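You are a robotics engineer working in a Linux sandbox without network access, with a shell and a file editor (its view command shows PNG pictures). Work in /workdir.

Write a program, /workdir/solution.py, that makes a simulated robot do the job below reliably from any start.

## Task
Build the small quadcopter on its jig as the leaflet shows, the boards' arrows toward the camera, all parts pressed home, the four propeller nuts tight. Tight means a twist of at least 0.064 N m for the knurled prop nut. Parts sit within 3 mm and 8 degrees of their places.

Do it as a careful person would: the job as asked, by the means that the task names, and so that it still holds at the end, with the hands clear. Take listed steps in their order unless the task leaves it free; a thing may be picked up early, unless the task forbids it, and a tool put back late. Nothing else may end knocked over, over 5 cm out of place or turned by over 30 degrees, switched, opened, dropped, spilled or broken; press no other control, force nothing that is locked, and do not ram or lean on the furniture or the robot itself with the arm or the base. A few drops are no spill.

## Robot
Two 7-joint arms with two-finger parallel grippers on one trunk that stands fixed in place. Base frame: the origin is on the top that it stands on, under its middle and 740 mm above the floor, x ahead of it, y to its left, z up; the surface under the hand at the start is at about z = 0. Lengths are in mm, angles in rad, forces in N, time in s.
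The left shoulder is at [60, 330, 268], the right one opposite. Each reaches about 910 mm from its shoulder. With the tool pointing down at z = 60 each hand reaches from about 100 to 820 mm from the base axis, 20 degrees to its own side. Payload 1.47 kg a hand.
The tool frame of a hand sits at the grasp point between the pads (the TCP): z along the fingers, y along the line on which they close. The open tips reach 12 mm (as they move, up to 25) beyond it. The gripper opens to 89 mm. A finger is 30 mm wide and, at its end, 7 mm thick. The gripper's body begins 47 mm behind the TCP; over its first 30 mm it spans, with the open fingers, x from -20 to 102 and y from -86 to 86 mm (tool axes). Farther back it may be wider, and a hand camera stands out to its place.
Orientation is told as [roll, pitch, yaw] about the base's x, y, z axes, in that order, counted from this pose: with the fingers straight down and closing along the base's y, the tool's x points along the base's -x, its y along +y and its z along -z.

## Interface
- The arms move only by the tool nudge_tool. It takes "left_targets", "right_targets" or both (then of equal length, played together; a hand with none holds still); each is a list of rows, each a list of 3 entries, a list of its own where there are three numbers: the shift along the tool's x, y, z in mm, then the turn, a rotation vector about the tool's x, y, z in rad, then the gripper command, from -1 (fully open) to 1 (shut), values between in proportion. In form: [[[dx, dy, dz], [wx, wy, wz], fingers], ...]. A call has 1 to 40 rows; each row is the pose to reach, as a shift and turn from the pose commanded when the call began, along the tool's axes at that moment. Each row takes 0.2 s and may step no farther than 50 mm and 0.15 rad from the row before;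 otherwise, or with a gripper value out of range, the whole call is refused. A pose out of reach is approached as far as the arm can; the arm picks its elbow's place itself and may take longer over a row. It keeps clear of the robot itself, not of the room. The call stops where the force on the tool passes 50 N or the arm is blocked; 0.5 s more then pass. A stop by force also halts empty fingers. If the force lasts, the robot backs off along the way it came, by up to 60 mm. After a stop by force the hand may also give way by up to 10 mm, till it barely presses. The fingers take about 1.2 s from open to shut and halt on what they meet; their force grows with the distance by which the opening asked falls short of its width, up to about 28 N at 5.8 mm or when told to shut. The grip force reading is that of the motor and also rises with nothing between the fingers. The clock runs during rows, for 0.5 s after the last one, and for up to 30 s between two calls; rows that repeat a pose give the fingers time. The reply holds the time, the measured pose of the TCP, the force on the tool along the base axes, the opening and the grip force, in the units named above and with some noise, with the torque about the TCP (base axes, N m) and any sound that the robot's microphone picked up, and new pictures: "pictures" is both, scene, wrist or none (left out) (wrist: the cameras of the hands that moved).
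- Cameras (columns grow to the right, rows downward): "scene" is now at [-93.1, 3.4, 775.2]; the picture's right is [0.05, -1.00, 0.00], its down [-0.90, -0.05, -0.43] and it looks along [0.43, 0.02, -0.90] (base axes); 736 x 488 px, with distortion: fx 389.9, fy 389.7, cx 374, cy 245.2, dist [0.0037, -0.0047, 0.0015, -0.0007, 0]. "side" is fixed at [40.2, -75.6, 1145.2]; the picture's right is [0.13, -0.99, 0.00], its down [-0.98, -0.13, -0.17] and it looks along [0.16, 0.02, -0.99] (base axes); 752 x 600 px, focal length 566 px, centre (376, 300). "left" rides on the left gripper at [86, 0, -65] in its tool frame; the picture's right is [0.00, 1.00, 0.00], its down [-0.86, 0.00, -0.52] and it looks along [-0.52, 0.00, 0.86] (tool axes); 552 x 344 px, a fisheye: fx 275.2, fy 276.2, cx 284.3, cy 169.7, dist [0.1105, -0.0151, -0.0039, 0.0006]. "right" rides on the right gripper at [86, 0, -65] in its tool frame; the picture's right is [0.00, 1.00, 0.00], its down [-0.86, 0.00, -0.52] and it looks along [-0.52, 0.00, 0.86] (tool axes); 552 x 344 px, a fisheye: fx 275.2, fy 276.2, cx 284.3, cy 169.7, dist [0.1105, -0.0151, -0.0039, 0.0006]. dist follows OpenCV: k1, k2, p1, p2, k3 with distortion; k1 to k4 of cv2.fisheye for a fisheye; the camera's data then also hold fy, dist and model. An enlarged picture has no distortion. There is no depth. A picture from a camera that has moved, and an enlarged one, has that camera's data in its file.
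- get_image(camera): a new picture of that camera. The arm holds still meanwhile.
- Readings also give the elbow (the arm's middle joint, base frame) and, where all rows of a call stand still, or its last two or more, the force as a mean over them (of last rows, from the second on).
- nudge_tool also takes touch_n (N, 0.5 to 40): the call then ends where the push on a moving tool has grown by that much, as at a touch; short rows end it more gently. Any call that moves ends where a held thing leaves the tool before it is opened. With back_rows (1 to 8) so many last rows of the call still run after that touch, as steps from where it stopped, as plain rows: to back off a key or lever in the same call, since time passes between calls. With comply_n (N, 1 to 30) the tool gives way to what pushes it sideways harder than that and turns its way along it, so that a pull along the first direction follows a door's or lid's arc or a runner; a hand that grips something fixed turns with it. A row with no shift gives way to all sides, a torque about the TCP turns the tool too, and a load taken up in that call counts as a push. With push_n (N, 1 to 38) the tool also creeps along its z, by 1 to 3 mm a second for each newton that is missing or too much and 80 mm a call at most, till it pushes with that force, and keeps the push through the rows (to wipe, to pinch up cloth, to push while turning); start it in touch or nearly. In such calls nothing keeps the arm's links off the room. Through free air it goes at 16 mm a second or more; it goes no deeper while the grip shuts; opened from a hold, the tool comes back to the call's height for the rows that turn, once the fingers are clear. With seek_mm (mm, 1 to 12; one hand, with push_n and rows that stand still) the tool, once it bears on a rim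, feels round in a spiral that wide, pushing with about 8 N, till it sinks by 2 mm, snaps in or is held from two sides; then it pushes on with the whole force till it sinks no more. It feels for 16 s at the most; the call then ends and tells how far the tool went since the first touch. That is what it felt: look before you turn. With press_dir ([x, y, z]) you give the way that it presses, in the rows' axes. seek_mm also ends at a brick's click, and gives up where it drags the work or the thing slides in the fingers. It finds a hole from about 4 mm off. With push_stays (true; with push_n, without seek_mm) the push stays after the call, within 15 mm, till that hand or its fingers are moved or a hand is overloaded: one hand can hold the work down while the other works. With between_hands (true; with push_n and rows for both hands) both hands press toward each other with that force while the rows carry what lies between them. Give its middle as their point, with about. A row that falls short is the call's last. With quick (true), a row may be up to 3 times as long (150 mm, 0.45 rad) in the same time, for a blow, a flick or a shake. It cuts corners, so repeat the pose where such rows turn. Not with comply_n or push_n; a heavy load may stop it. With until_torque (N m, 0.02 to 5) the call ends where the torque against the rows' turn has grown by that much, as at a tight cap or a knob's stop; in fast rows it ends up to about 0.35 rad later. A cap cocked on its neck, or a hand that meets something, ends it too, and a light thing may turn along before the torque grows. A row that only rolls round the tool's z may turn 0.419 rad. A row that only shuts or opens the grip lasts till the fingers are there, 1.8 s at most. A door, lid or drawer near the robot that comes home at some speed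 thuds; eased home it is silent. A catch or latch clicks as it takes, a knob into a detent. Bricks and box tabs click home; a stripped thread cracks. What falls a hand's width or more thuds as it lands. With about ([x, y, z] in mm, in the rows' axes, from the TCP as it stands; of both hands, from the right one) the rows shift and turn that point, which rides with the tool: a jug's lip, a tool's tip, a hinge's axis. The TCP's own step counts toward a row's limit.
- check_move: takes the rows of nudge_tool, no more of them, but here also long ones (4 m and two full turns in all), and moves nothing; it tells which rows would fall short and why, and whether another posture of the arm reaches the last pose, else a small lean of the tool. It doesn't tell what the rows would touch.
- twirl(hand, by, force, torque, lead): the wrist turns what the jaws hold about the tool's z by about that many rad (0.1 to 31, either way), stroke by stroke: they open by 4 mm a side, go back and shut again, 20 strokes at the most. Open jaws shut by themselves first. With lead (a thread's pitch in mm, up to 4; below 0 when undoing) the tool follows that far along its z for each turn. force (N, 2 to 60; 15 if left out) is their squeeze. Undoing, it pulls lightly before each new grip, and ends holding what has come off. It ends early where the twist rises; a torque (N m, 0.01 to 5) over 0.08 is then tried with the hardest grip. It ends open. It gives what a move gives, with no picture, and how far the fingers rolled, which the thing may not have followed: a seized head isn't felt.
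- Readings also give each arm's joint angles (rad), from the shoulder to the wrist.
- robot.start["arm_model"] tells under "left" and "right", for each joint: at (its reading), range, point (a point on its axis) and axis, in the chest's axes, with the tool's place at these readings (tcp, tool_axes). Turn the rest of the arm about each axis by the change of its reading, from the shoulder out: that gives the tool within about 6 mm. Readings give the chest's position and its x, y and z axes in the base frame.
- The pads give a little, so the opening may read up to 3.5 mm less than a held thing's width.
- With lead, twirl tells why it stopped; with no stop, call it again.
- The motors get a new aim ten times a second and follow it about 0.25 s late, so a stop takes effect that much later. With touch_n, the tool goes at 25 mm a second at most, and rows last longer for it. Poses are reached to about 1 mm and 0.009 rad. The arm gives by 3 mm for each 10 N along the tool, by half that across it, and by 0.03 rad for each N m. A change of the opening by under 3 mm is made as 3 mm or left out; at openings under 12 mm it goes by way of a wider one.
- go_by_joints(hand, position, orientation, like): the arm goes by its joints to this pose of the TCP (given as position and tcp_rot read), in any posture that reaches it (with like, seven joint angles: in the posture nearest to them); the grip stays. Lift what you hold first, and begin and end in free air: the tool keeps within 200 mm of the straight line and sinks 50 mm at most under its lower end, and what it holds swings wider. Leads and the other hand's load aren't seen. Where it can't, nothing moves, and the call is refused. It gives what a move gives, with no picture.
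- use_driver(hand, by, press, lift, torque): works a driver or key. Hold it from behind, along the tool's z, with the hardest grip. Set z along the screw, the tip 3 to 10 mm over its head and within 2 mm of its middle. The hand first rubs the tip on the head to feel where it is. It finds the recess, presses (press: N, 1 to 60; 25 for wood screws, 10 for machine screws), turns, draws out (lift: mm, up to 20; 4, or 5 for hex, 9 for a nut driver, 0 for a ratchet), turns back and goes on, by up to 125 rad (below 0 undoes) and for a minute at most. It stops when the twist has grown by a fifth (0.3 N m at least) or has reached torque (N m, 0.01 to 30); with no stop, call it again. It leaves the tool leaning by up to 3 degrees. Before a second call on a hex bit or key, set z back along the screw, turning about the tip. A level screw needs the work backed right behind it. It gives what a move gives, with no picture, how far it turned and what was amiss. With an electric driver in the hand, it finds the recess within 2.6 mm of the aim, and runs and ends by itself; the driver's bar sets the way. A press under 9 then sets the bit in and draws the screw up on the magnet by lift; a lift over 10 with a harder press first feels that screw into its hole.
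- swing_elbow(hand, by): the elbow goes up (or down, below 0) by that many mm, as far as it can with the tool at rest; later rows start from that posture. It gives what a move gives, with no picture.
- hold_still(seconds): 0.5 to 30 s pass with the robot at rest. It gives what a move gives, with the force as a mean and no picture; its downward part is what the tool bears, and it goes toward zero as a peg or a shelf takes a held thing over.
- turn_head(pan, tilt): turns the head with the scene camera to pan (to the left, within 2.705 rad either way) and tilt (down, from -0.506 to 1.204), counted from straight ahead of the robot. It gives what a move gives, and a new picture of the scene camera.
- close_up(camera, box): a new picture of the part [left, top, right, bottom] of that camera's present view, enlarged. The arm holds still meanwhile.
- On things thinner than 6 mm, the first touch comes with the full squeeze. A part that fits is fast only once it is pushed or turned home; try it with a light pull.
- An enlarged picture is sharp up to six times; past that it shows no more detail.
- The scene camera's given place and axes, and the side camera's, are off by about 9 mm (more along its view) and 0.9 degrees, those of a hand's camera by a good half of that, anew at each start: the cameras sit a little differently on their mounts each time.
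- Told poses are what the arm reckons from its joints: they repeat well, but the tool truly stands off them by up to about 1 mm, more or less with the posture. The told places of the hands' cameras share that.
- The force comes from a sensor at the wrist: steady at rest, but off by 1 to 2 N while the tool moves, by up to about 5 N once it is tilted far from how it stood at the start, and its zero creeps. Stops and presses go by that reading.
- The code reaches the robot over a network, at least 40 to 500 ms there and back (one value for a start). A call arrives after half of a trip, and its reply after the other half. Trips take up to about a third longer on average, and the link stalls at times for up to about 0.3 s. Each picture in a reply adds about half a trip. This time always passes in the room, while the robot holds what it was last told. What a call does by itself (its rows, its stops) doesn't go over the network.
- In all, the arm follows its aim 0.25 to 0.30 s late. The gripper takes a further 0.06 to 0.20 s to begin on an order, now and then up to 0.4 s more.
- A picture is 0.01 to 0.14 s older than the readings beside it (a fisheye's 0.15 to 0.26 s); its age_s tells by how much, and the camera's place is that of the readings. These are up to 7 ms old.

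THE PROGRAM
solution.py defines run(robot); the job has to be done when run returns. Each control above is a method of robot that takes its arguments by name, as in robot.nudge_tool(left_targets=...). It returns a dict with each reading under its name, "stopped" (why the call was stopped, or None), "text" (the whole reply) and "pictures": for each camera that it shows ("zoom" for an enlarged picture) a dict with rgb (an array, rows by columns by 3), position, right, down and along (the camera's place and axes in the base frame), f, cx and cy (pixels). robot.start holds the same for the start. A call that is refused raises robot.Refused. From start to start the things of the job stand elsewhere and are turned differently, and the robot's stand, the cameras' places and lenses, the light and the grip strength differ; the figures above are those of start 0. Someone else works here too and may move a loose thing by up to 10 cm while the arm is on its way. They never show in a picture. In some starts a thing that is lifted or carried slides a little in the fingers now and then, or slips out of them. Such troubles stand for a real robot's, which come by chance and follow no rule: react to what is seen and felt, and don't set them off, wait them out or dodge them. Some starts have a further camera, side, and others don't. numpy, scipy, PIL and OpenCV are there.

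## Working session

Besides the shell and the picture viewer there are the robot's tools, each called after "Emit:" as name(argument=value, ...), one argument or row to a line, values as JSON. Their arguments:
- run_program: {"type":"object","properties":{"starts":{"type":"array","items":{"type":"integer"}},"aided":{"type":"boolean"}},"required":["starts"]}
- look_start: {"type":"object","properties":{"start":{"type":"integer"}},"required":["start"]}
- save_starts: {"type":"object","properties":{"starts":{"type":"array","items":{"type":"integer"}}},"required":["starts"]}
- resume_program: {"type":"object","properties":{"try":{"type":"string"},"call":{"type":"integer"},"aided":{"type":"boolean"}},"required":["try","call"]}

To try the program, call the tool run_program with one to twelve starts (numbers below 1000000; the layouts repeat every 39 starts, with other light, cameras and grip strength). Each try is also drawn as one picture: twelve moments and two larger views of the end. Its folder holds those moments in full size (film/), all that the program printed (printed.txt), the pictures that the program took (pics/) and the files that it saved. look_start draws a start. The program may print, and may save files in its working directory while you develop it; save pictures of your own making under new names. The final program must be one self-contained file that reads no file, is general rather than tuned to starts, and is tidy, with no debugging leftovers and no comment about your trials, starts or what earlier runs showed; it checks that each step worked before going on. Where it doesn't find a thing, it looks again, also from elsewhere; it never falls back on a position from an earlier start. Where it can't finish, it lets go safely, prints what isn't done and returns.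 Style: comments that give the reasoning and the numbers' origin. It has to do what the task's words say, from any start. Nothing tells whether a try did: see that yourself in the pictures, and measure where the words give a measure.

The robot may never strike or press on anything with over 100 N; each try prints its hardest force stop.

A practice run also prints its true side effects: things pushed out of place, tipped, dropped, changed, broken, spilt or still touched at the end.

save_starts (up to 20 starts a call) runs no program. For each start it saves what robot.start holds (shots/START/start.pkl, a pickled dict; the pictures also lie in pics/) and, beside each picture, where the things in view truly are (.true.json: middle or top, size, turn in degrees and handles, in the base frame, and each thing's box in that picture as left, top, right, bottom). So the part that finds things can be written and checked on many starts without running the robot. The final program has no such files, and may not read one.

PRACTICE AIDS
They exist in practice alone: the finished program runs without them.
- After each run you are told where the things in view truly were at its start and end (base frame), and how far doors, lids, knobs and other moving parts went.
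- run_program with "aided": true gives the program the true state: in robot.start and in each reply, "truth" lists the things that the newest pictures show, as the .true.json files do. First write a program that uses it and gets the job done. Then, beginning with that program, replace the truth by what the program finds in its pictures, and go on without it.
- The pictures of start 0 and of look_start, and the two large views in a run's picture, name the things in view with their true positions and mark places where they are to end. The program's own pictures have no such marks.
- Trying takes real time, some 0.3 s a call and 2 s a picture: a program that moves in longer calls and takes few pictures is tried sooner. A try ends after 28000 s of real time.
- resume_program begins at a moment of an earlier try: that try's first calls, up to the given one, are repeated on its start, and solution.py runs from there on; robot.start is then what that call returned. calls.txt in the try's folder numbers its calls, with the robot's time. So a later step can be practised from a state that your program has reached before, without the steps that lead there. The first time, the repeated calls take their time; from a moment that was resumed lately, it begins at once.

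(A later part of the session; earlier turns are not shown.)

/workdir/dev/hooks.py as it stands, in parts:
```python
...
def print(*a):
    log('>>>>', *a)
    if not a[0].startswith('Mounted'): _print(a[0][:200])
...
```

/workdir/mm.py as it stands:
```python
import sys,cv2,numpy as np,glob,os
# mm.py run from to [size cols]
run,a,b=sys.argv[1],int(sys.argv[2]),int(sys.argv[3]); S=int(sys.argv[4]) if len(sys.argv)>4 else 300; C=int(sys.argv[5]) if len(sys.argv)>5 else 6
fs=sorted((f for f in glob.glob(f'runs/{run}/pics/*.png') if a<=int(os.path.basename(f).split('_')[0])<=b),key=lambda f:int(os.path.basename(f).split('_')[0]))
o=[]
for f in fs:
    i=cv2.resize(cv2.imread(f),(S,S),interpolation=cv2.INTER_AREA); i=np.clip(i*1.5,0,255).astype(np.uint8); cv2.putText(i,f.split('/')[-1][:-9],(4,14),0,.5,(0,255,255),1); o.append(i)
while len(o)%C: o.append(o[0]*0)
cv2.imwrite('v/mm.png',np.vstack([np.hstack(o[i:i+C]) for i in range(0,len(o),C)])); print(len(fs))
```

View /workdir/v/m107.png

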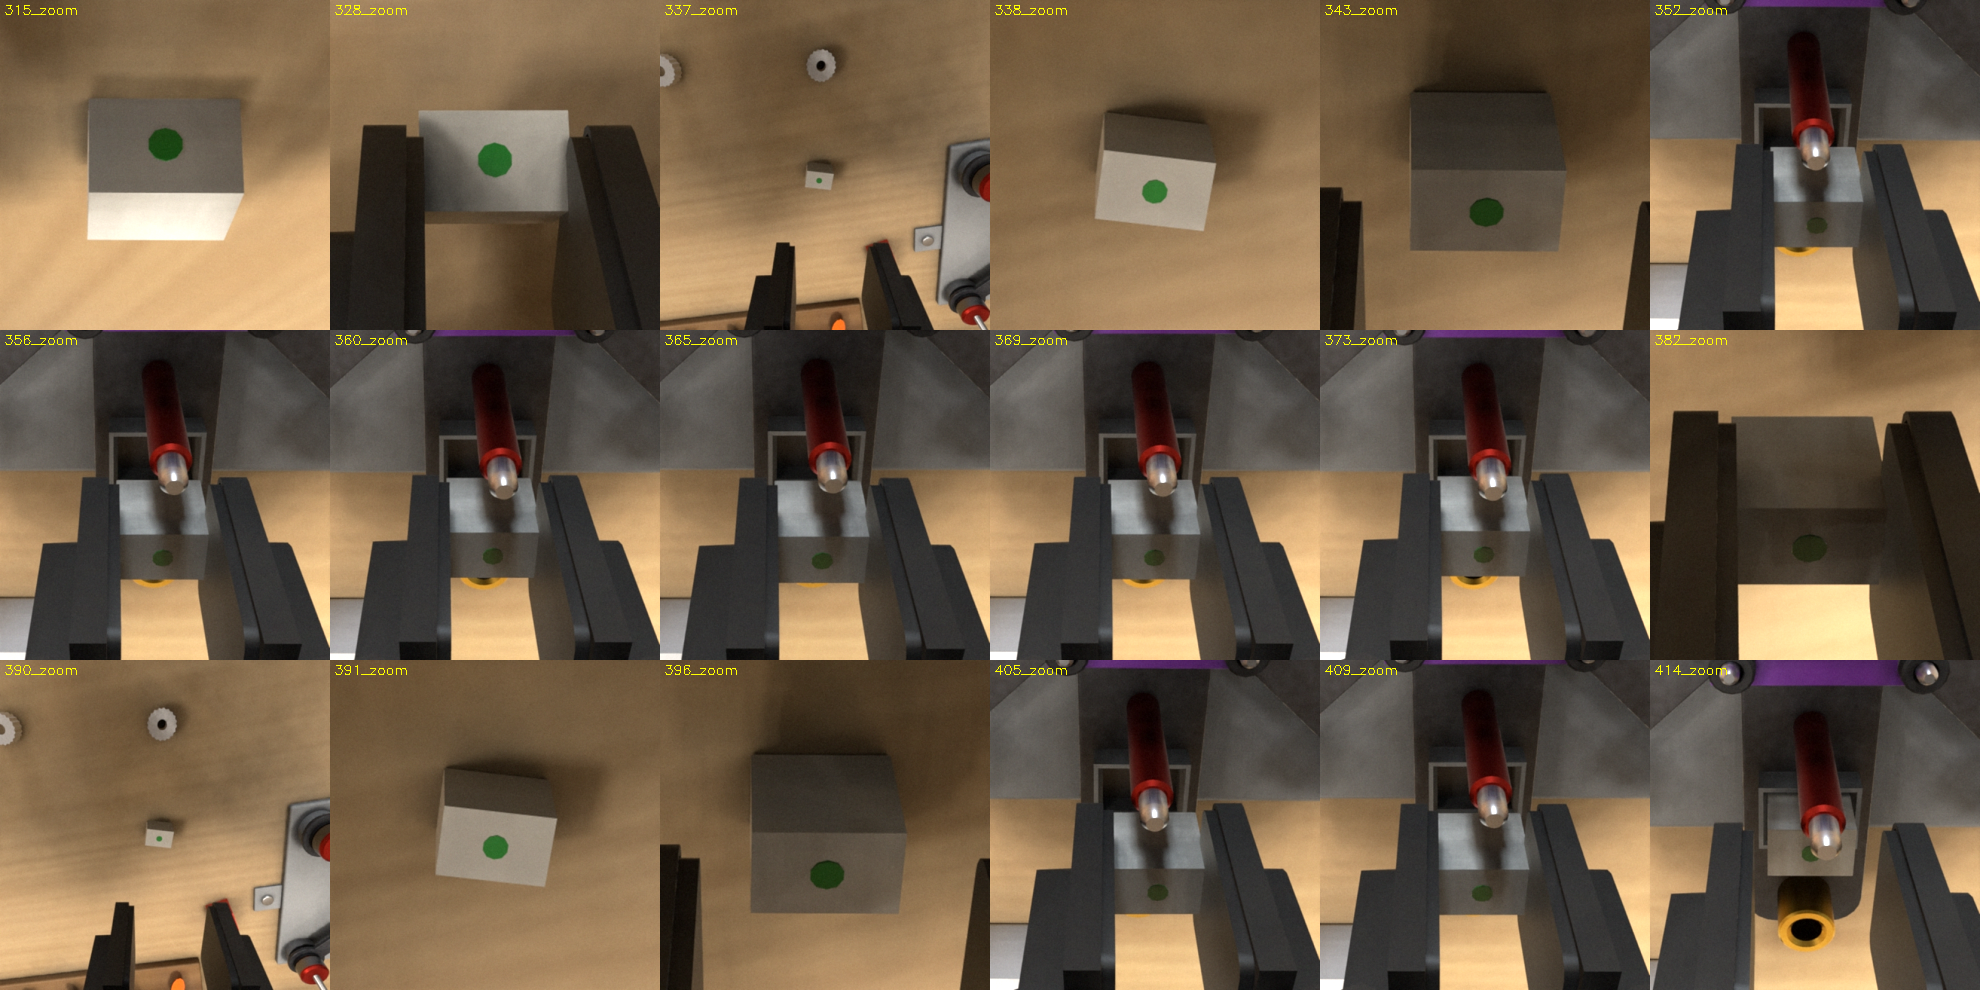

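```bash
cd /workdir && cat src/50_arm.py; cat dev/hooks.py | head -150
```

```text
# ---------------------------------------------------------------------------------------------
# The arms.
# ---------------------------------------------------------------------------------------------

FULL_OPENING = 89.0
FINGER_HALF_WIDTH = 16.0
HAND_CAMERA = shift(86, 0, -65)                     # its place in the tool frame
HAND_CAMERA_AXIS = np.array([-0.517, 0.0, 0.856])


class Trouble(Exception):
    """A step did not go as planned and has to be tried anew."""


class Hopeless(Exception):
    """A step cannot be done."""


def tip_reach(opening):
    """How far the tips reach beyond the TCP; measured by touching the table."""
    return np.interp(opening, [0, 16, 28, 40, 55, 70, 89], [24.3, 25.2, 25.1, 24.2, 22.4, 18.7, 12.2])


def finger_shape(opening, closed=None):
    """The fingers with their links, and the room they pass in closing; measured in pictures."""
    closed = opening if closed is None else closed
    tip, shape = tip_reach(closed), []
    for side in (1, -1):
        for width, thickness, back, front in ((32, 7, 41, 0), (20, 13.7, 48, 10.5)):
            inner, outer = closed / 2, opening / 2 + thickness
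            shape.append(box(width, outer - inner, tip - back, tip - front, (0, side * (inner + outer) / 2)))
        shape.append(rod((0, side * (opening / 2 + 10), tip - 51), (0, side * (opening / 2 + 43), tip - 70), 14))
    return shape


@functools.lru_cache(None)
def hand_model(opening, closed):
    """The hand up to the wrist, as solids and as points."""
    fingers = finger_shape(opening, closed)
    body = [box(55, 104, -100, -47, (3.5, 0)), box(76, 104, -155, -100), box(26, 60, -121, -82, (-46, 0)),
            box(76, 34, -100, -64, (69, 0)), cylinder(96, -290, -155)]
    return fingers + body, np.vstack([cloud_of(fingers, 5), cloud_of(body, 16)])


class Kinematics:
    """The arm model that the robot tells, used to choose postures."""

    def __init__(self, model, chest):
        self.at, self.limits = np.array(model["at"]), np.array(model["range"])
        self.points = np.array(model["point"]) + chest
        self.axes = unit(np.array(model["axis"]))
        self.tool = shift(*(np.array(model["tcp"]) + chest))
        self.tool[:3, :3] = Rotation.from_matrix(np.array(model["tool_axes"]).T).as_matrix()
        self.base = self.points[0] * [1, 1, 0]

    def forward(self, q):
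        """The tool's pose, and a point on each joint's axis with that axis."""
        chain, points, axes = np.eye(4), [], []
        for point, axis, angle in zip(self.points, self.axes, q - self.at):
            points.append(chain[:3, :3] @ point + chain[:3, 3])
            axes.append(chain[:3, :3] @ axis)
            joint = turn(*(axis * angle))
            joint[:3, 3] = point - joint[:3, :3] @ point
            chain = chain @ joint
        return chain @ self.tool, np.array(points), np.array(axes)

    def _solve(self, pose, swivel):
        """Joint angles for a pose with the elbow up and the third joint at swivel, or None."""
        x, y, _ = pose[:3, 3] - 200 * pose[:3, 2] - self.base
        q = np.array([np.arctan2(y, x) * self.axes[0, 2] - swivel, 0.2, swivel, 2.1, 0, 1.0, 0])
        q[6] = as_step(inverse(self.forward(q)[0]) @ pose)[5] * np.sign(self.axes[6] @ self.tool[:3, 2])
        free = [0, 1, 3, 4, 5, 6]
        for _ in range(30):
            now, points, axes = self.forward(q)
            error = np.r_[(pose - now)[:3, 3] / 300, cv2.Rodrigues(pose[:3, :3] @ now[:3, :3].T)[0].ravel()]
            if np.abs(error).max() < 2e-3:
                q[[0, 4, 6]] = wrap(q[[0, 4, 6]])
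                return q
            slopes = np.vstack([np.cross(axes, now[:3, 3] - points).T / 300, axes.T])[:, free]
            step = slopes.T @ np.linalg.solve(slopes @ slopes.T + 1e-4 * np.eye(6), error)
            q[free] += step / max(1.0, np.abs(step).max() / 0.4)
        return None

    def posture(self, pose, reserve=1.0):
        """Joint angles for a pose, or None. With the full reserve, the arm can work round the pose.

        Near the base the elbow folds fully; swinging it aside gains some room there.
        """
        spare = reserve * np.array([0.1, 0.1, 0.1, 0.01, 0.1, 0.1, 0.2])
        for swivel in (0.0, 0.4, -0.4, 0.8, -0.8):
            q = self._solve(pose, swivel)
            if q is None or q[3] < 0.35 + 0.4 * reserve or abs(q[6]) > self.limits[6, 1] - spare[6]:
                return None
            if np.all(q > self.limits[:, 0] + spare) and np.all(q < self.limits[:, 1] - spare):
                return q
        return None


class Arm:
    """One arm with its gripper and hand camera."""

    def __init__(self, robot, side):
        self.robot, self.side = robot, side
        self.kin = Kinematics(robot.start["arm_model"][side], np.array(robot.start["chest position"]))
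        self.lens = robot.start["pictures"][side]
        self.mount = np.eye(4)              # error of the told camera, in the tool frame
        self.frame = None                   # the frame's pose as this arm measures it
        self.wood = WOOD_RATIOS
        self.allowed = {}                   # the robot's answers about poses near its body
        self.heard_snap = False
        self.note(robot.start)
        self.aim = self.pose                # the commanded pose, which rows count from
        self.opening = self.width           # the commanded opening

    def note(self, reply):
        self.reply = reply
        self.pose = shift(*reply[self.side + "_position"])
        self.pose[:3, :3] = Rotation.from_euler("xyz", reply[self.side + "_tcp_rot"]).as_matrix()
        self.pose = self.pose @ FINGERS_DOWN
        self.q = np.array(reply[self.side + "_joint angles"])
        self.width = reply[self.side + "_grip_width"]
        self.squeeze = reply[self.side + "_gripper_force"]
        self.force = np.array(reply[self.side + "_ft_force"])
        self.twist = reply[self.side + "_wrist_torque"][2]
        self.heard_snap |= "heard: snap" in reply["text"]
        return reply

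    def _rows(self, steps, opening):
        grip = float(np.clip(1 - 2 * opening / FULL_OPENING, -1, 1))
        return {self.side + "_targets": [[step[:3].tolist(), step[3:].tolist(), grip] for step in steps]}

    def _line(self, poses, pace):
        """Rows along straight lines through the poses, at most pace mm and 0.14 rad apart."""
        steps, last, back = [], self.aim, inverse(self.aim)
        for pose in poses:
            step = as_step(inverse(last) @ pose)
            count = int(max(1, np.ceil(np.linalg.norm(step[:3]) / pace), np.ceil(np.linalg.norm(step[3:]) / 0.14)))
            count = min(count, 40 // len(poses))
            steps += [as_step(back @ last @ as_pose(step * i / count)) for i in range(1, count + 1)]
            last = pose
        return self._rows(steps, self.opening)

    def can_glide(self, pose):
        return "fall short" not in self.robot.check_move(**self._line([pose], 1000))["text"]

    def is_allowed(self, pose, opening):
        """Whether the robot's own check finds any posture for the pose."""
        key = round(opening), *np.rint(pose[:3] * [20, 20, 20, 0.3]).ravel()
        if key not in self.allowed:
            text = self.robot.check_move(**self._rows([as_step(inverse(self.aim) @ pose)], opening))["text"]
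            self.allowed[key] = "no clear posture" not in text
        return self.allowed[key]

    def _arrived(self, pose):
        """Tells whether a move reached the pose, and works out what is commanded now.

        A stop leaves that on the move's line. An arm that presses stands off it, by up to 0.7 mm
        for each newton; one that is off without pressing has fallen short and stays where it is.
        """
        line, way = (pose - self.aim)[:3, 3], (self.pose - self.aim)[:3, 3]
        if self.reply["stopped"]:
            pose = self.aim @ as_pose(as_step(inverse(self.aim) @ pose) * (way @ line) / max(line @ line, 1.0))
        off = as_step(inverse(pose) @ self.pose)
        give = 0.0 if self.reply["stopped"] else np.linalg.norm(self.force)
        near = np.linalg.norm(off[:3]) < 3 + 0.8 * give and np.linalg.norm(off[3:]) < 0.03 + 0.003 * give
        self.aim = pose if near else self.pose
        return near and not self.reply["stopped"]

    def glide(self, *poses, opening=None, pace=45.0, **options):
        """Moves in straight lines. Tells whether the last pose was reached."""
        if opening is not None:
            self.opening = opening
        self.note(self.robot.nudge_tool(**self._line(poses, pace), **options))
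        return self._arrived(poses[-1])

    def set_opening(self, opening):
        self.glide(self.aim, opening=opening)
        return self.width

    def lowest(self):
        """The height of the fingers' lowest corner."""
        return carry(self.aim, hand_model(round(self.opening), round(self.opening))[1])[:, 2].min()

    def twirl(self, **options):
        """Turns what is between the fingers. Tells whether its twist ended that."""
        self.note(self.robot.twirl(hand=self.side, **options))
        self.aim, self.opening = self.pose, self.width
        return "twist" in (self.reply["stopped"] or "")

    def swing(self, pose, q):
        """Goes by the joints into posture q. Tells whether it got there.

        Where turning all joints evenly would lead the tool 200 mm off the straight line, or 50 mm
        under it, the robot takes a way of its own, blind to the room. So a wide arc is halved.
        """
        halfway = self.kin.forward((self.q + q) / 2)[0]
        if np.linalg.norm((halfway - (self.pose + pose) / 2)[:3, 3] * [1, 1, 3]) > 120:
            return self.swing(halfway, (self.q + q) / 2) and self.swing(pose, q)
        angles = Rotation.from_matrix((pose @ FINGERS_DOWN)[:3, :3]).as_euler("xyz")
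        try:
            self.note(self.robot.go_by_joints(hand=self.side, position=pose[:3, 3].tolist(),
                                              orientation=angles.tolist(), like=q.tolist()))
        except self.robot.Refused:
            return False
        return self._arrived(pose)

    def photo(self, point, radius):
        """An enlarged picture from the hand camera of what lies within radius of a point."""
        lens = self.lens
        ray = carry(inverse(self.pose @ self.mount @ HAND_CAMERA), point)
        ray = np.array([ray[1], ray @ np.cross(HAND_CAMERA_AXIS, [0, 1, 0]), ray @ HAND_CAMERA_AXIS])
        angle = np.arctan2(np.hypot(*ray[:2]), ray[2])
        bent = angle * (1 + sum(k * angle ** (2 * i + 2) for i, k in enumerate(lens["dist"])))
        middle = np.array([lens["cx"], lens["cy"]]) + lens["f"] * bent * unit(ray[:2])
        size = np.array(lens["rgb"].shape[1::-1])
        half = np.clip(lens["f"] * np.arctan(radius / np.linalg.norm(ray)), 26, size[1] / 2 - 1)
        middle = np.clip(middle, half, size - half)
        reply = self.robot.close_up(camera=self.side, box=np.r_[middle - half, middle + half].tolist())
        return reply["pictures"]["zoom"]

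    def view(self, point, radius):
        """The same as a View, with the camera's error taken out and the fingers as screens."""
        return View(self.photo(point, radius), self.pose @ self.mount @ inverse(self.pose),
                    placed(finger_shape(self.width + 3), self.pose), self.wood)




# ---- development hooks ----
import os, pickle, time, sys
np.set_printoptions(precision=2, suppress=True, linewidth=170)
os.makedirs('dbg', exist_ok=True)
LOG = open('log.txt', 'a'); START = int(os.getcwd().split('start')[-1]) if 'start' in os.getcwd() else -1
class Logged:
    def __init__(s, robot, n=0, start=None): s._r = robot; s.n = n; s.start = start or robot.start; s.Refused = robot.Refused; s.t = 0; s.t0 = time.time(); s.truth = None
    def __getstate__(s): return {'n': s.n, 'start': s.start, 'truth': None}
    def __getattr__(s, name):
        if name.startswith('_'): raise AttributeError(name)
        f = getattr(s._r, name)
        def call(**k):
            t_before = s.t
            try: r = f(**k)
            except s.Refused as e: log('REFUSED', name, e); raise
            s.n += 1
            s.t = r.get('time_s', s.t)
            if r.get('truth'): s.truth = r['truth']
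            if name == 'go_by_joints':
                q = np.array(r[k['hand'] + '_joint angles']); q0 = s.__dict__.setdefault('qs', {}).get(k['hand'])
                if q0 is not None: _print(s.n, round(s.t - t_before - min(30, time.process_time() - s.__dict__.get('cpu', 0)), 2), *np.round(q - q0, 2), *np.round(k['position']), *np.round(q - k['like'], 2), file=open('swings.txt', 'a'))
            s.cpu = time.process_time()
            for h in ('left', 'right'):
                if h + '_joint angles' in r: s.__dict__.setdefault('qs', {})[h] = np.array(r[h + '_joint angles'])
            extra = [l for l in r['text'].split('\n') if l and not l.startswith(('left', 'right', 'chest', 'head', 'time_s', 'picture', 'truth')) and name not in ('close_up', 'turn_head', 'check_move') and 'every row is in reach' not in l and not ('touch_n' in k and 'has grown' in l)]
            if extra: log(name, [e[:170] for e in extra])
            if name == 'check_move' and 'short' in r['text'] and sys._getframe(1).f_code.co_name == 'can_glide': log(r['text'])
            return r
        return call
R = None
def log(*a): _print(f'[{R.n} {R.t:.0f}s {time.time()-R.t0:.0f}r]', *a, flush=True, file=LOG)
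_print = print
def print(*a):
    log('>>>>', *a)
    if not a[0].startswith('Mounted'): _print(a[0][:200])
def overlay(view, items, name):
    im = np.clip(view.rgb * min(2.5, 110 / view.rgb.mean()), 0, 255).astype(np.uint8)
    for shape, pose in items:
        for u, v in view.edges_of(shape, pose, 1.0)[1]: cv2.circle(im, (int(u * 16), int(v * 16)), 10, (0, 255, 255), -1, cv2.LINE_AA, 4)
    cv2.imwrite(f'dbg/{R.n:04d}_{name}.jpg', im[..., ::-1])
DEG = np.array([1, 1, 1, 57.3, 57.3, 57.3])
def logfit(who, fit, view, shape, pose, axes, more=''):
    ax = shift(*pose[:3, 3]) if axes is None else axes
    log(f'  fit {who} {fit.share:.2f}', as_step(inverse(ax) @ fit.pose @ inverse(pose) @ ax) * DEG, more); overlay(view, [(shape, fit.pose)], who)
_refine, _best_fit, SHARES = refine, best_fit, []
def refine(views, shape, pose, slack, axes=None, *a, **k):
    fit = _refine(views, shape, pose, slack, axes, *a, **k); who = sys._getframe(1).f_code.co_name; SHARES.append(fit.share)
    if who not in ('hand_eye', 'best_fit', '<listcomp>', 'measure_grip', 'fitted', 'align'): logfit(who, fit, views[-1], shape, pose, axes)
    return fit
def best_fit(view, shape, poses, reach, slack, axes=None):
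    fit = _best_fit(view, shape, poses, reach, slack, axes); who = sys._getframe(1).f_code.co_name
    kind = next(k for k in KINDS if k.shape is shape)
    logfit(who, fit, view, shape, poses[0], axes, f'colour {colour_share(view, kind, fit.pose):.2f}')
    pickle.dump(dict(pose=view.pose, kind=KINDS.index(kind), poses=poses, reach=reach, slack=slack, axes=axes, who=who, wood=view.wood,
                     screens=[(s.is_round, s.pose, s.half, s.bore, s.edges) for s in view.screens], f=view.f, centre=view.centre,
                     jpg=cv2.imencode('.png', view.rgb.astype(np.uint8))[1]), open(f'dbg/{R.n:04d}_{who}.pkl', 'wb'))
    return fit
_align = Hands.align
def align(s, move):
    before = move.arm.frame @ move.on_frame; _align(s, move); log('  align', (move.goal - before)[:3, 3], 'shares', np.round(SHARES[-6:], 2))
Hands.align = align
_mg = Hands.measure_grip
def mg(move, view, **k):
    arm = move.arm; before = arm.pose @ inverse(move.taken); _mg(move, view, **k); after = arm.pose @ inverse(move.grip); pads = arm.pose @ shift(z=tip_reach(move.width) - 5)
    if move.kind is ANTENNA:
        share = _refine([view], ANTENNA.shape, after, [.001] * 6, reaches=(.4,)).share
        logfit('antenna', Fit(after, share, 0, None), view, ANTENNA.shape, before, pads, f'tip {(after - before)[:3, 3]} off goal {(after - move.goal)[:3, 3]}')
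        pickle.dump(dict(pose=view.pose, kind=KINDS.index(ANTENNA), poses=[before], axes=pads, wood=view.wood, truth=R.truth, after=after,
                     screens=[(s.is_round, s.pose, s.half, s.bore, s.edges) for s in view.screens], f=view.f, centre=view.centre,
                     jpg=cv2.imencode('.png', view.rgb.astype(np.uint8))[1]), open(f'dbg/{R.n:04d}_antenna.pkl', 'wb'))
    for t in R.truth or []:
        c = carry(after, move.kind.middle)
        if np.linalg.norm(c - t['centre']) < 15: log('    truth', t['name'], 'error', c - t['centre'], 'tilt', t.get('tilt'), 'est', round(lean(after) * 57.3, 1))
Hands.measure_grip = staticmethod(mg)
def traced(owner, name, show):
    f = getattr(owner, name) if not isinstance(owner, dict) else owner[name]
    static = not isinstance(owner, dict) and isinstance(owner.__dict__[name], staticmethod)
    def g(*a, **k):
        t = time.time(); r = f(*a, **k); x = show(r, *a, **k)
        if x is not None: log(name, x, f'({time.time()-t:.0f}r)')
        return r
    if isinstance(owner, dict): owner[name] = g
    else: setattr(owner, name, staticmethod(g) if static else g)
def brief(p): return f"{p.kind.name[:4]}{np.rint(p.centre()).astype(int).tolist()}{p.merit*100:.0f}{'F' * p.fallen}".replace(' ', '')
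def movetext(m): return m and f"{m.arm.side} {brief(m.part)} cost {m.cost:.1f} w {m.width} margin {m.margin} lean {np.pi-lean(m.part.pose@m.grip):.2f}->{np.pi-lean(m.goal@m.grip):.2f} goal {m.goal[:3,3]} {'seat' if m.seat else f'TABLE {lean(m.part.pose)*57.3:.0f}>{lean(m.goal)*57.3:.0f}>{lean(m.after)*57.3:.0f}'}"
def glidetext(r, arm, *poses, **k):
    f = sys._getframe(2)
    if f.f_code.co_name == 'press' and 'idle' in f.f_locals:
        home = f.f_locals['home']; return f"    press {r} aim {(poses[-1] - home)[:3, 3]} at {(arm.pose - home)[:3, 3]} rot {as_step(arm.pose @ inverse(home))[3:] * 57.3} F {arm.force - f.f_locals['idle']} w {arm.width} {arm.reply['stopped'] or ''}"
    if 'touch_n' in k or not r:
        return f"    {'ok  ' if r else 'stop'} touch {k.get('touch_n')} off {(arm.pose - poses[-1])[:3, 3]} F {arm.reply[arm.side + '_ft_force']} w {arm.width} sq {arm.squeeze}"
    if len(poses) == 3: return f'    twist {arm.twist} w {arm.width}'
traced(globals(), 'hand_eye', lambda r, *a: 'FAILED' if r is None else (as_step(inverse(HAND_CAMERA) @ r[0] @ HAND_CAMERA) * DEG, r[1][:3, 3], round(heading(r[1]) * 57.3, 2)))
traced(Lookout, 'take_in_scene', lambda r, b, *a: ' '.join(brief(p) for p in sorted(b.room.loose, key=lambda p: p.kind.name)))
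traced(Lookout, 'look_round', lambda r, b, arm, pt, *a: f'{arm.side} {np.rint(pt)} ' + ' '.join(brief(p) for p in b.room.loose if np.linalg.norm(p.centre() - pt) < 140))
traced(Job, 'next_move', lambda r, *a: movetext(r) or 'none')
traced(Hands, 'pick', lambda r, j, m: f'width {m.arm.width} force {m.arm.squeeze}')
traced(Arm, 'glide', glidetext)
traced(Arm, 'swing', lambda r, arm, pose, q: None if r else f'FAILED to {pose[:3, 3]} at {arm.pose[:3, 3]}')
traced(Arm, 'twirl', lambda r, arm, **k: f'{r} at {arm.pose[:3, 3]}')
def fallentext(fit, part, views):
    kind = part.kind; c = carry(fit.pose, kind.middle)
    for i, v in enumerate(views[-2:]): overlay(v, [(kind.shape, fit.pose)], f'fallen{i}')
    near = [(t['name'], (c - t['centre']).round(1).tolist(), t.get('tilt')) for t in R.truth or [] if np.linalg.norm(c - t['centre']) < 20]
    return f'{kind.name} {c} share {fit.share:.2f} lean {lean(fit.pose) * 57.3:.0f} lowest {kind.lowest(fit.pose):.1f} truth {near}'
traced(globals(), 'fallen_pose', fallentext)
class P(pickle.Pickler):
    def persistent_id(s, o):
        if isinstance(o, Kind): return ('k', KINDS.index(o))
        if isinstance(o, Seat): return ('s', SEATS.index(o))
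        if isinstance(o, type) and o.__name__ in globals() and globals()[o.__name__] is o: return ('c', o.__name__)
class U(pickle.Unpickler):
    def persistent_load(s, i): return KINDS[i[1]] if i[0] == 'k' else SEATS[i[1]] if i[0] == 's' else globals()[i[1]]
def checkpoint(job, i):
    room = job.mover.room
    for v in [x[0] for x in room.overviews + ([room.last_sight] if room.last_sight else [])]:
        v._fields, v._tints, v.rgb, v.smooth = {}, None, None, None
    job.lookout.head_view._fields, job.lookout.head_view._tints = {}, None
    P(open(f'dbg/state_{R.n}.pkl', 'wb')).dump((job, i))
    log('==== step', i, SEATS[i].name if i < len(SEATS) else 'end')
def begin(robot, resume):
    global R
    if resume:
        job, i = U(open(f'/workdir/runs/{resume[0]}/dbg/state_{resume[1]}.pkl', 'rb')).load(); R = job.lookout.robot
        R._r, R.Refused, R.t, R.t0 = robot, robot.Refused, 0, time.time()
        for a in job.mover.arms: a.heard_snap = False
        return job, i
    R = Logged(robot); job = Job(R); job.survey()
    return job, 0
RESUME, STEPS = None, range(20)
def run(robot):
    job, first = begin(robot, RESUME)
    try:
        for i in STEPS:
            if i >= first: checkpoint(job, i); job.mount(SEATS[i])
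    except (Trouble, Hopeless, robot.Refused) as reason:
        print(f'STOPPING at {i}: {reason}')
    try: job.withdraw()
    except Trouble as e: print(f'NOT PARKED {e}')
    log('==== end')
_nos = set()
traced(Arm, 'is_allowed', lambda r, arm, p, o: None if r or len(arm.allowed) in _nos or _nos.add(len(arm.allowed)) else f'NO {arm.side} {o} {p[:3, 3]} z {p[:3, 2]} x {p[:3, 0]}')
```

```bash
cd /workdir && grep -n "twirl" runs/034_start104/calls.txt | tr '\n' '|'; echo; grep -n "twirl" runs/034_start80/calls.txt | tr '\n' '|'; echo; tail -42 runs/034_start80/calls.txt | tr '\n' '|'; ls runs/034_start80/pics/*.png | sed 's/.*\///' | sort -n | tail -14 | tr '\n' ' '; echo; python3 - <<'E'
import glob,os
for r in ('034_start104',):
    calls=[l.split() for l in open(f'runs/{r}/calls.txt')]
    cu=[c for c in calls if c[-1] in('close_up','turn_head')]
    fs=sorted((os.path.basename(f) for f in glob.glob(f'runs/{r}/pics/*.png') if not os.path.basename(f).startswith('000')),key=lambda f:int(f.split('_')[0]))
    print(len(cu),len(fs))
    print(' '.join(f"{c[0]}@{float(c[1]):.0f}={f.split('_')[0]}" for c,f in zip(cu,fs) if 780<int(c[0])<1500))
E
```

```text
1060:1060 1825.8 s twirl|1062:1062 1896.1 s twirl|1064:1064 1920.4 s twirl|1119:1119 2091.3 s twirl|1121:1121 2152.4 s twirl|1123:1123 2174.3 s twirl|
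1682:1682 4201.1 s twirl|1684:1684 4264.0 s twirl|1686:1686 4290.1 s twirl|1723:1723 4427.6 s twirl|1725:1725 4506.2 s twirl|1879:1879 4701.7 s twirl|1881:1881 4764.8 s twirl|1883:1883 4799.7 s twirl|
2009 4883.0 s check_move|2010 4883.3 s check_move|2011 4886.4 s go_by_joints|2012 4888.3 s nudge_tool|2013 4888.7 s check_move|2014 4890.3 s nudge_tool|2015 4890.7 s close_up|2016 4892.0 s nudge_tool|2017 4894.7 s nudge_tool|2018 4896.4 s nudge_tool|2019 4897.9 s nudge_tool|2020 4899.5 s nudge_tool|2021 4900.6 s nudge_tool|2022 4901.8 s nudge_tool|2023 4904.4 s go_by_joints|2024 4906.2 s go_by_joints|2025 4908.2 s go_by_joints|2026 4910.6 s go_by_joints|2027 4912.5 s go_by_joints|2028 4915.2 s go_by_joints|2029 4916.3 s nudge_tool|2030 4918.3 s go_by_joints|2031 4921.1 s go_by_joints|2032 4923.7 s go_by_joints|2033 4926.9 s go_by_joints|2034 4929.5 s go_by_joints|2035 4931.0 s nudge_tool|2036 4933.4 s go_by_joints|2037 4935.2 s go_by_joints|2038 4937.3 s nudge_tool|2039 4939.9 s go_by_joints|2040 4941.7 s go_by_joints|2041 4944.8 s go_by_joints|2042 4946.6 s go_by_joints|2043 4949.0 s go_by_joints|2044 4950.9 s go_by_joints|2045 4953.2 s nudge_tool|2046 4955.0 s go_by_joints|2047 4957.6 s go_by_joints|2048 4960.1 s nudge_tool|2049 4961.8 s go_by_joints|2050 4964.4 s go_by_joints|1804_zoom.png 1805_zoom.png 1911_zoom.png 1919_zoom.png 1927_zoom.png 1928_zoom.png 1933_zoom.png 1941_zoom.png 1946_zoom.png 1962_zoom.png 1967_zoom.png 1971_zoom.png 1972_zoom.png 2085_zoom.png 
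549 549
781@1274=846 784@1279=850 795@1296=861 796@1297=862 801@1302=867 809@1316=875 814@1328=880 829@1350=896 830@1351=897 839@1370=906 847@1389=914 851@1397=918 864@1417=932 866@1421=934 867@1422=935 872@1429=940 880@1444=948 884@1453=952 898@1475=966 899@1476=967 900@1476=968 901@1476=969 902@1477=970 903@1477=971 904@1477=972 905@1478=973 906@1478=974 909@1491=977 911@1494=980 913@1496=982 915@1504=984 917@1506=986 918@1507=987 923@1519=992 932@1536=1001 937@1548=1006 951@1569=1020 952@1569=1021 957@1576=1027 965@1588=1035 970@1602=1040 973@1606=1043 974@1607=1044 979@1613=1049 987@1625=1057 992@1642=1062 995@1647=1065 996@1648=1066 1001@1654=1071 1009@1667=1080 1014@1684=1085 1017@1688=1088 1018@1689=1089 1023@1696=1094 1031@1709=1102 1036@1725=1107 1039@1729=1110 1040@1730=1111 1045@1735=1116 1053@1748=1125 1058@1763=1130 1070@1929=1143 1077@1947=1150 1078@1948=1151 1083@1963=1156 1091@1980=1164 1098@1990=1171 1099@1991=1172 1104@1997=1178 1112@2011=1186 1117@2027=1191 1129@2182=1204 1135@2190=1210 1136@2191=1211 1145@2206=1220 1153@2220=1228 1161@2234=1236 1162@2234=1237 1167@2240=1242 1175@2254=1250 1180@2274=1256 1187@2285=1263 1190@2295=1266 1192@2300=1268 1194@2305=1270 1196@2309=1272 1198@2328=1274 1200@2354=1276 1202@2359=1278 1204@2366=1280 1206@2392=1283 1208@2418=1285 1210@2423=1287 1212@2430=1289 1214@2446=1291 1216@2459=1293 1218@2464=1295 1220@2468=1297 1222@2486=1299 1224@2497=1301 1226@2503=1303 1228@2507=1305 1230@2522=1308 1232@2533=1310 1234@2538=1312 1236@2541=1314 1238@2554=1316 1240@2567=1318 1242@2572=1320 1244@2575=1322 1246@2590=1324 1248@2604=1326 1250@2609=1328 1252@2616=1330 1254@2631=1332 1256@2646=1334 1258@2651=1336 1260@2655=1339 1262@2668=1341 1264@2686=1343 1266@2691=1345 1268@2695=1347 1270@2714=1349 1272@2729=1351 1274@2734=1353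 1276@2738=1355 1278@2760=1357 1280@2776=1359 1282@2781=1361 1284@2785=1363 1286@2800=1366 1288@2816=1368 1290@2821=1370 1292@2828=1372 1294@2844=1374 1296@2856=1376 1298@2863=1378 1300@2866=1380 1302@2881=1382 1304@2893=1384 1306@2899=1386 1308@2902=1388 1310@2915=1390 1312@2928=1392 1314@2933=1394 1316@2936=1396 1318@2950=1399 1320@2963=1401 1322@2968=1403 1324@2971=1405 1326@2984=1407 1328@2996=1409 1330@3001=1411 1332@3008=1413 1334@3020=1415 1336@3033=1417 1338@3038=1419 1340@3044=1421 1342@3057=1423 1344@3070=1425 1346@3074=1427 1348@3081=1429 1350@3094=1431 1352@3106=1434 1354@3111=1436 1356@3118=1438 1358@3132=1440 1360@3145=1442 1362@3151=1444 1364@3154=1446 1366@3167=1448 1368@3180=1450 1370@3186=1452 1372@3189=1454 1374@3203=1456 1376@3217=1458 1378@3223=1460 1380@3226=1462 1382@3239=1464 1384@3252=1466 1386@3257=1468 1388@3261=1470 1390@3274=1473 1392@3284=1475 1394@3289=1477 1396@3296=1479 1397@3306=1480 1402@3341=1485 1410@3351=1493 1413@3360=1496 1415@3364=1498 1417@3370=1500 1419@3373=1502 1421@3386=1504 1423@3397=1506 1425@3402=1508 1427@3406=1510 1429@3418=1512 1431@3430=1514 1433@3435=1516 1435@3438=1518 1437@3452=1521 1439@3464=1523 1441@3468=1525 1443@3475=1527 1445@3486=1529 1447@3499=1531 1449@3504=1533 1451@3508=1535 1453@3519=1537 1455@3533=1539 1457@3539=1541 1459@3542=1543 1460@3550=1544 1465@3584=1549 1474@3594=1558 1477@3602=1561 1479@3606=1563 1481@3611=1565 1483@3615=1567 1485@3628=1569 1487@3637=1572 1489@3642=1574 1491@3645=1576 1493@3655=1578 1495@3663=1580 1497@3668=1582 1499@3674=1584
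```

```bash
cd /workdir && python3 mm.py 034_start104 1236 1283 330 6; cp v/mm.png v/m1.png; sed -n 1160,1192p runs/034_start104/calls.txt | tr '\n' '|'; python3 mm.py 034_start104 1477 1500 330 5; cp v/mm.png v/m2.png; python3 mm.py 034_start80 1927 2085 330 5; cp v/mm.png v/m3.png; echo; sed -n 1884,2010p runs/034_start80/calls.txt | grep -v check_move | tr '\n' '|'
```

```text
15
1160 2233.4 s nudge_tool|1161 2233.7 s close_up|1162 2234.3 s close_up|1163 2237.4 s nudge_tool|1164 2238.3 s nudge_tool|1165 2238.7 s check_move|1166 2240.1 s nudge_tool|1167 2240.4 s close_up|1168 2241.6 s nudge_tool|1169 2244.1 s nudge_tool|1170 2245.5 s nudge_tool|1171 2246.9 s nudge_tool|1172 2248.3 s nudge_tool|1173 2251.4 s go_by_joints|1174 2253.6 s nudge_tool|1175 2253.9 s close_up|1176 2267.1 s nudge_tool|1177 2270.8 s nudge_tool|1178 2272.2 s nudge_tool|1179 2273.4 s nudge_tool|1180 2273.7 s close_up|1181 2276.9 s nudge_tool|1182 2278.2 s nudge_tool|1183 2279.8 s nudge_tool|1184 2280.8 s nudge_tool|1185 2282.1 s nudge_tool|1186 2284.5 s nudge_tool|1187 2284.8 s close_up|1188 2293.3 s go_by_joints|1189 2295.0 s nudge_tool|1190 2295.3 s close_up|1191 2300.2 s go_by_joints|1192 2300.5 s close_up|8
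10

1884 4800.8 s nudge_tool|1885 4802.5 s nudge_tool|1886 4804.0 s nudge_tool|1887 4805.5 s nudge_tool|1888 4807.0 s nudge_tool|1889 4808.5 s nudge_tool|1890 4810.1 s nudge_tool|1891 4811.6 s nudge_tool|1892 4811.9 s close_up|1893 4813.4 s nudge_tool|1894 4815.8 s go_by_joints|1895 4817.1 s nudge_tool|1896 4818.9 s nudge_tool|1897 4819.3 s close_up|1898 4822.4 s go_by_joints|1899 4824.1 s go_by_joints|1900 4825.9 s go_by_joints|1901 4826.2 s close_up|1902 4826.9 s close_up|
```

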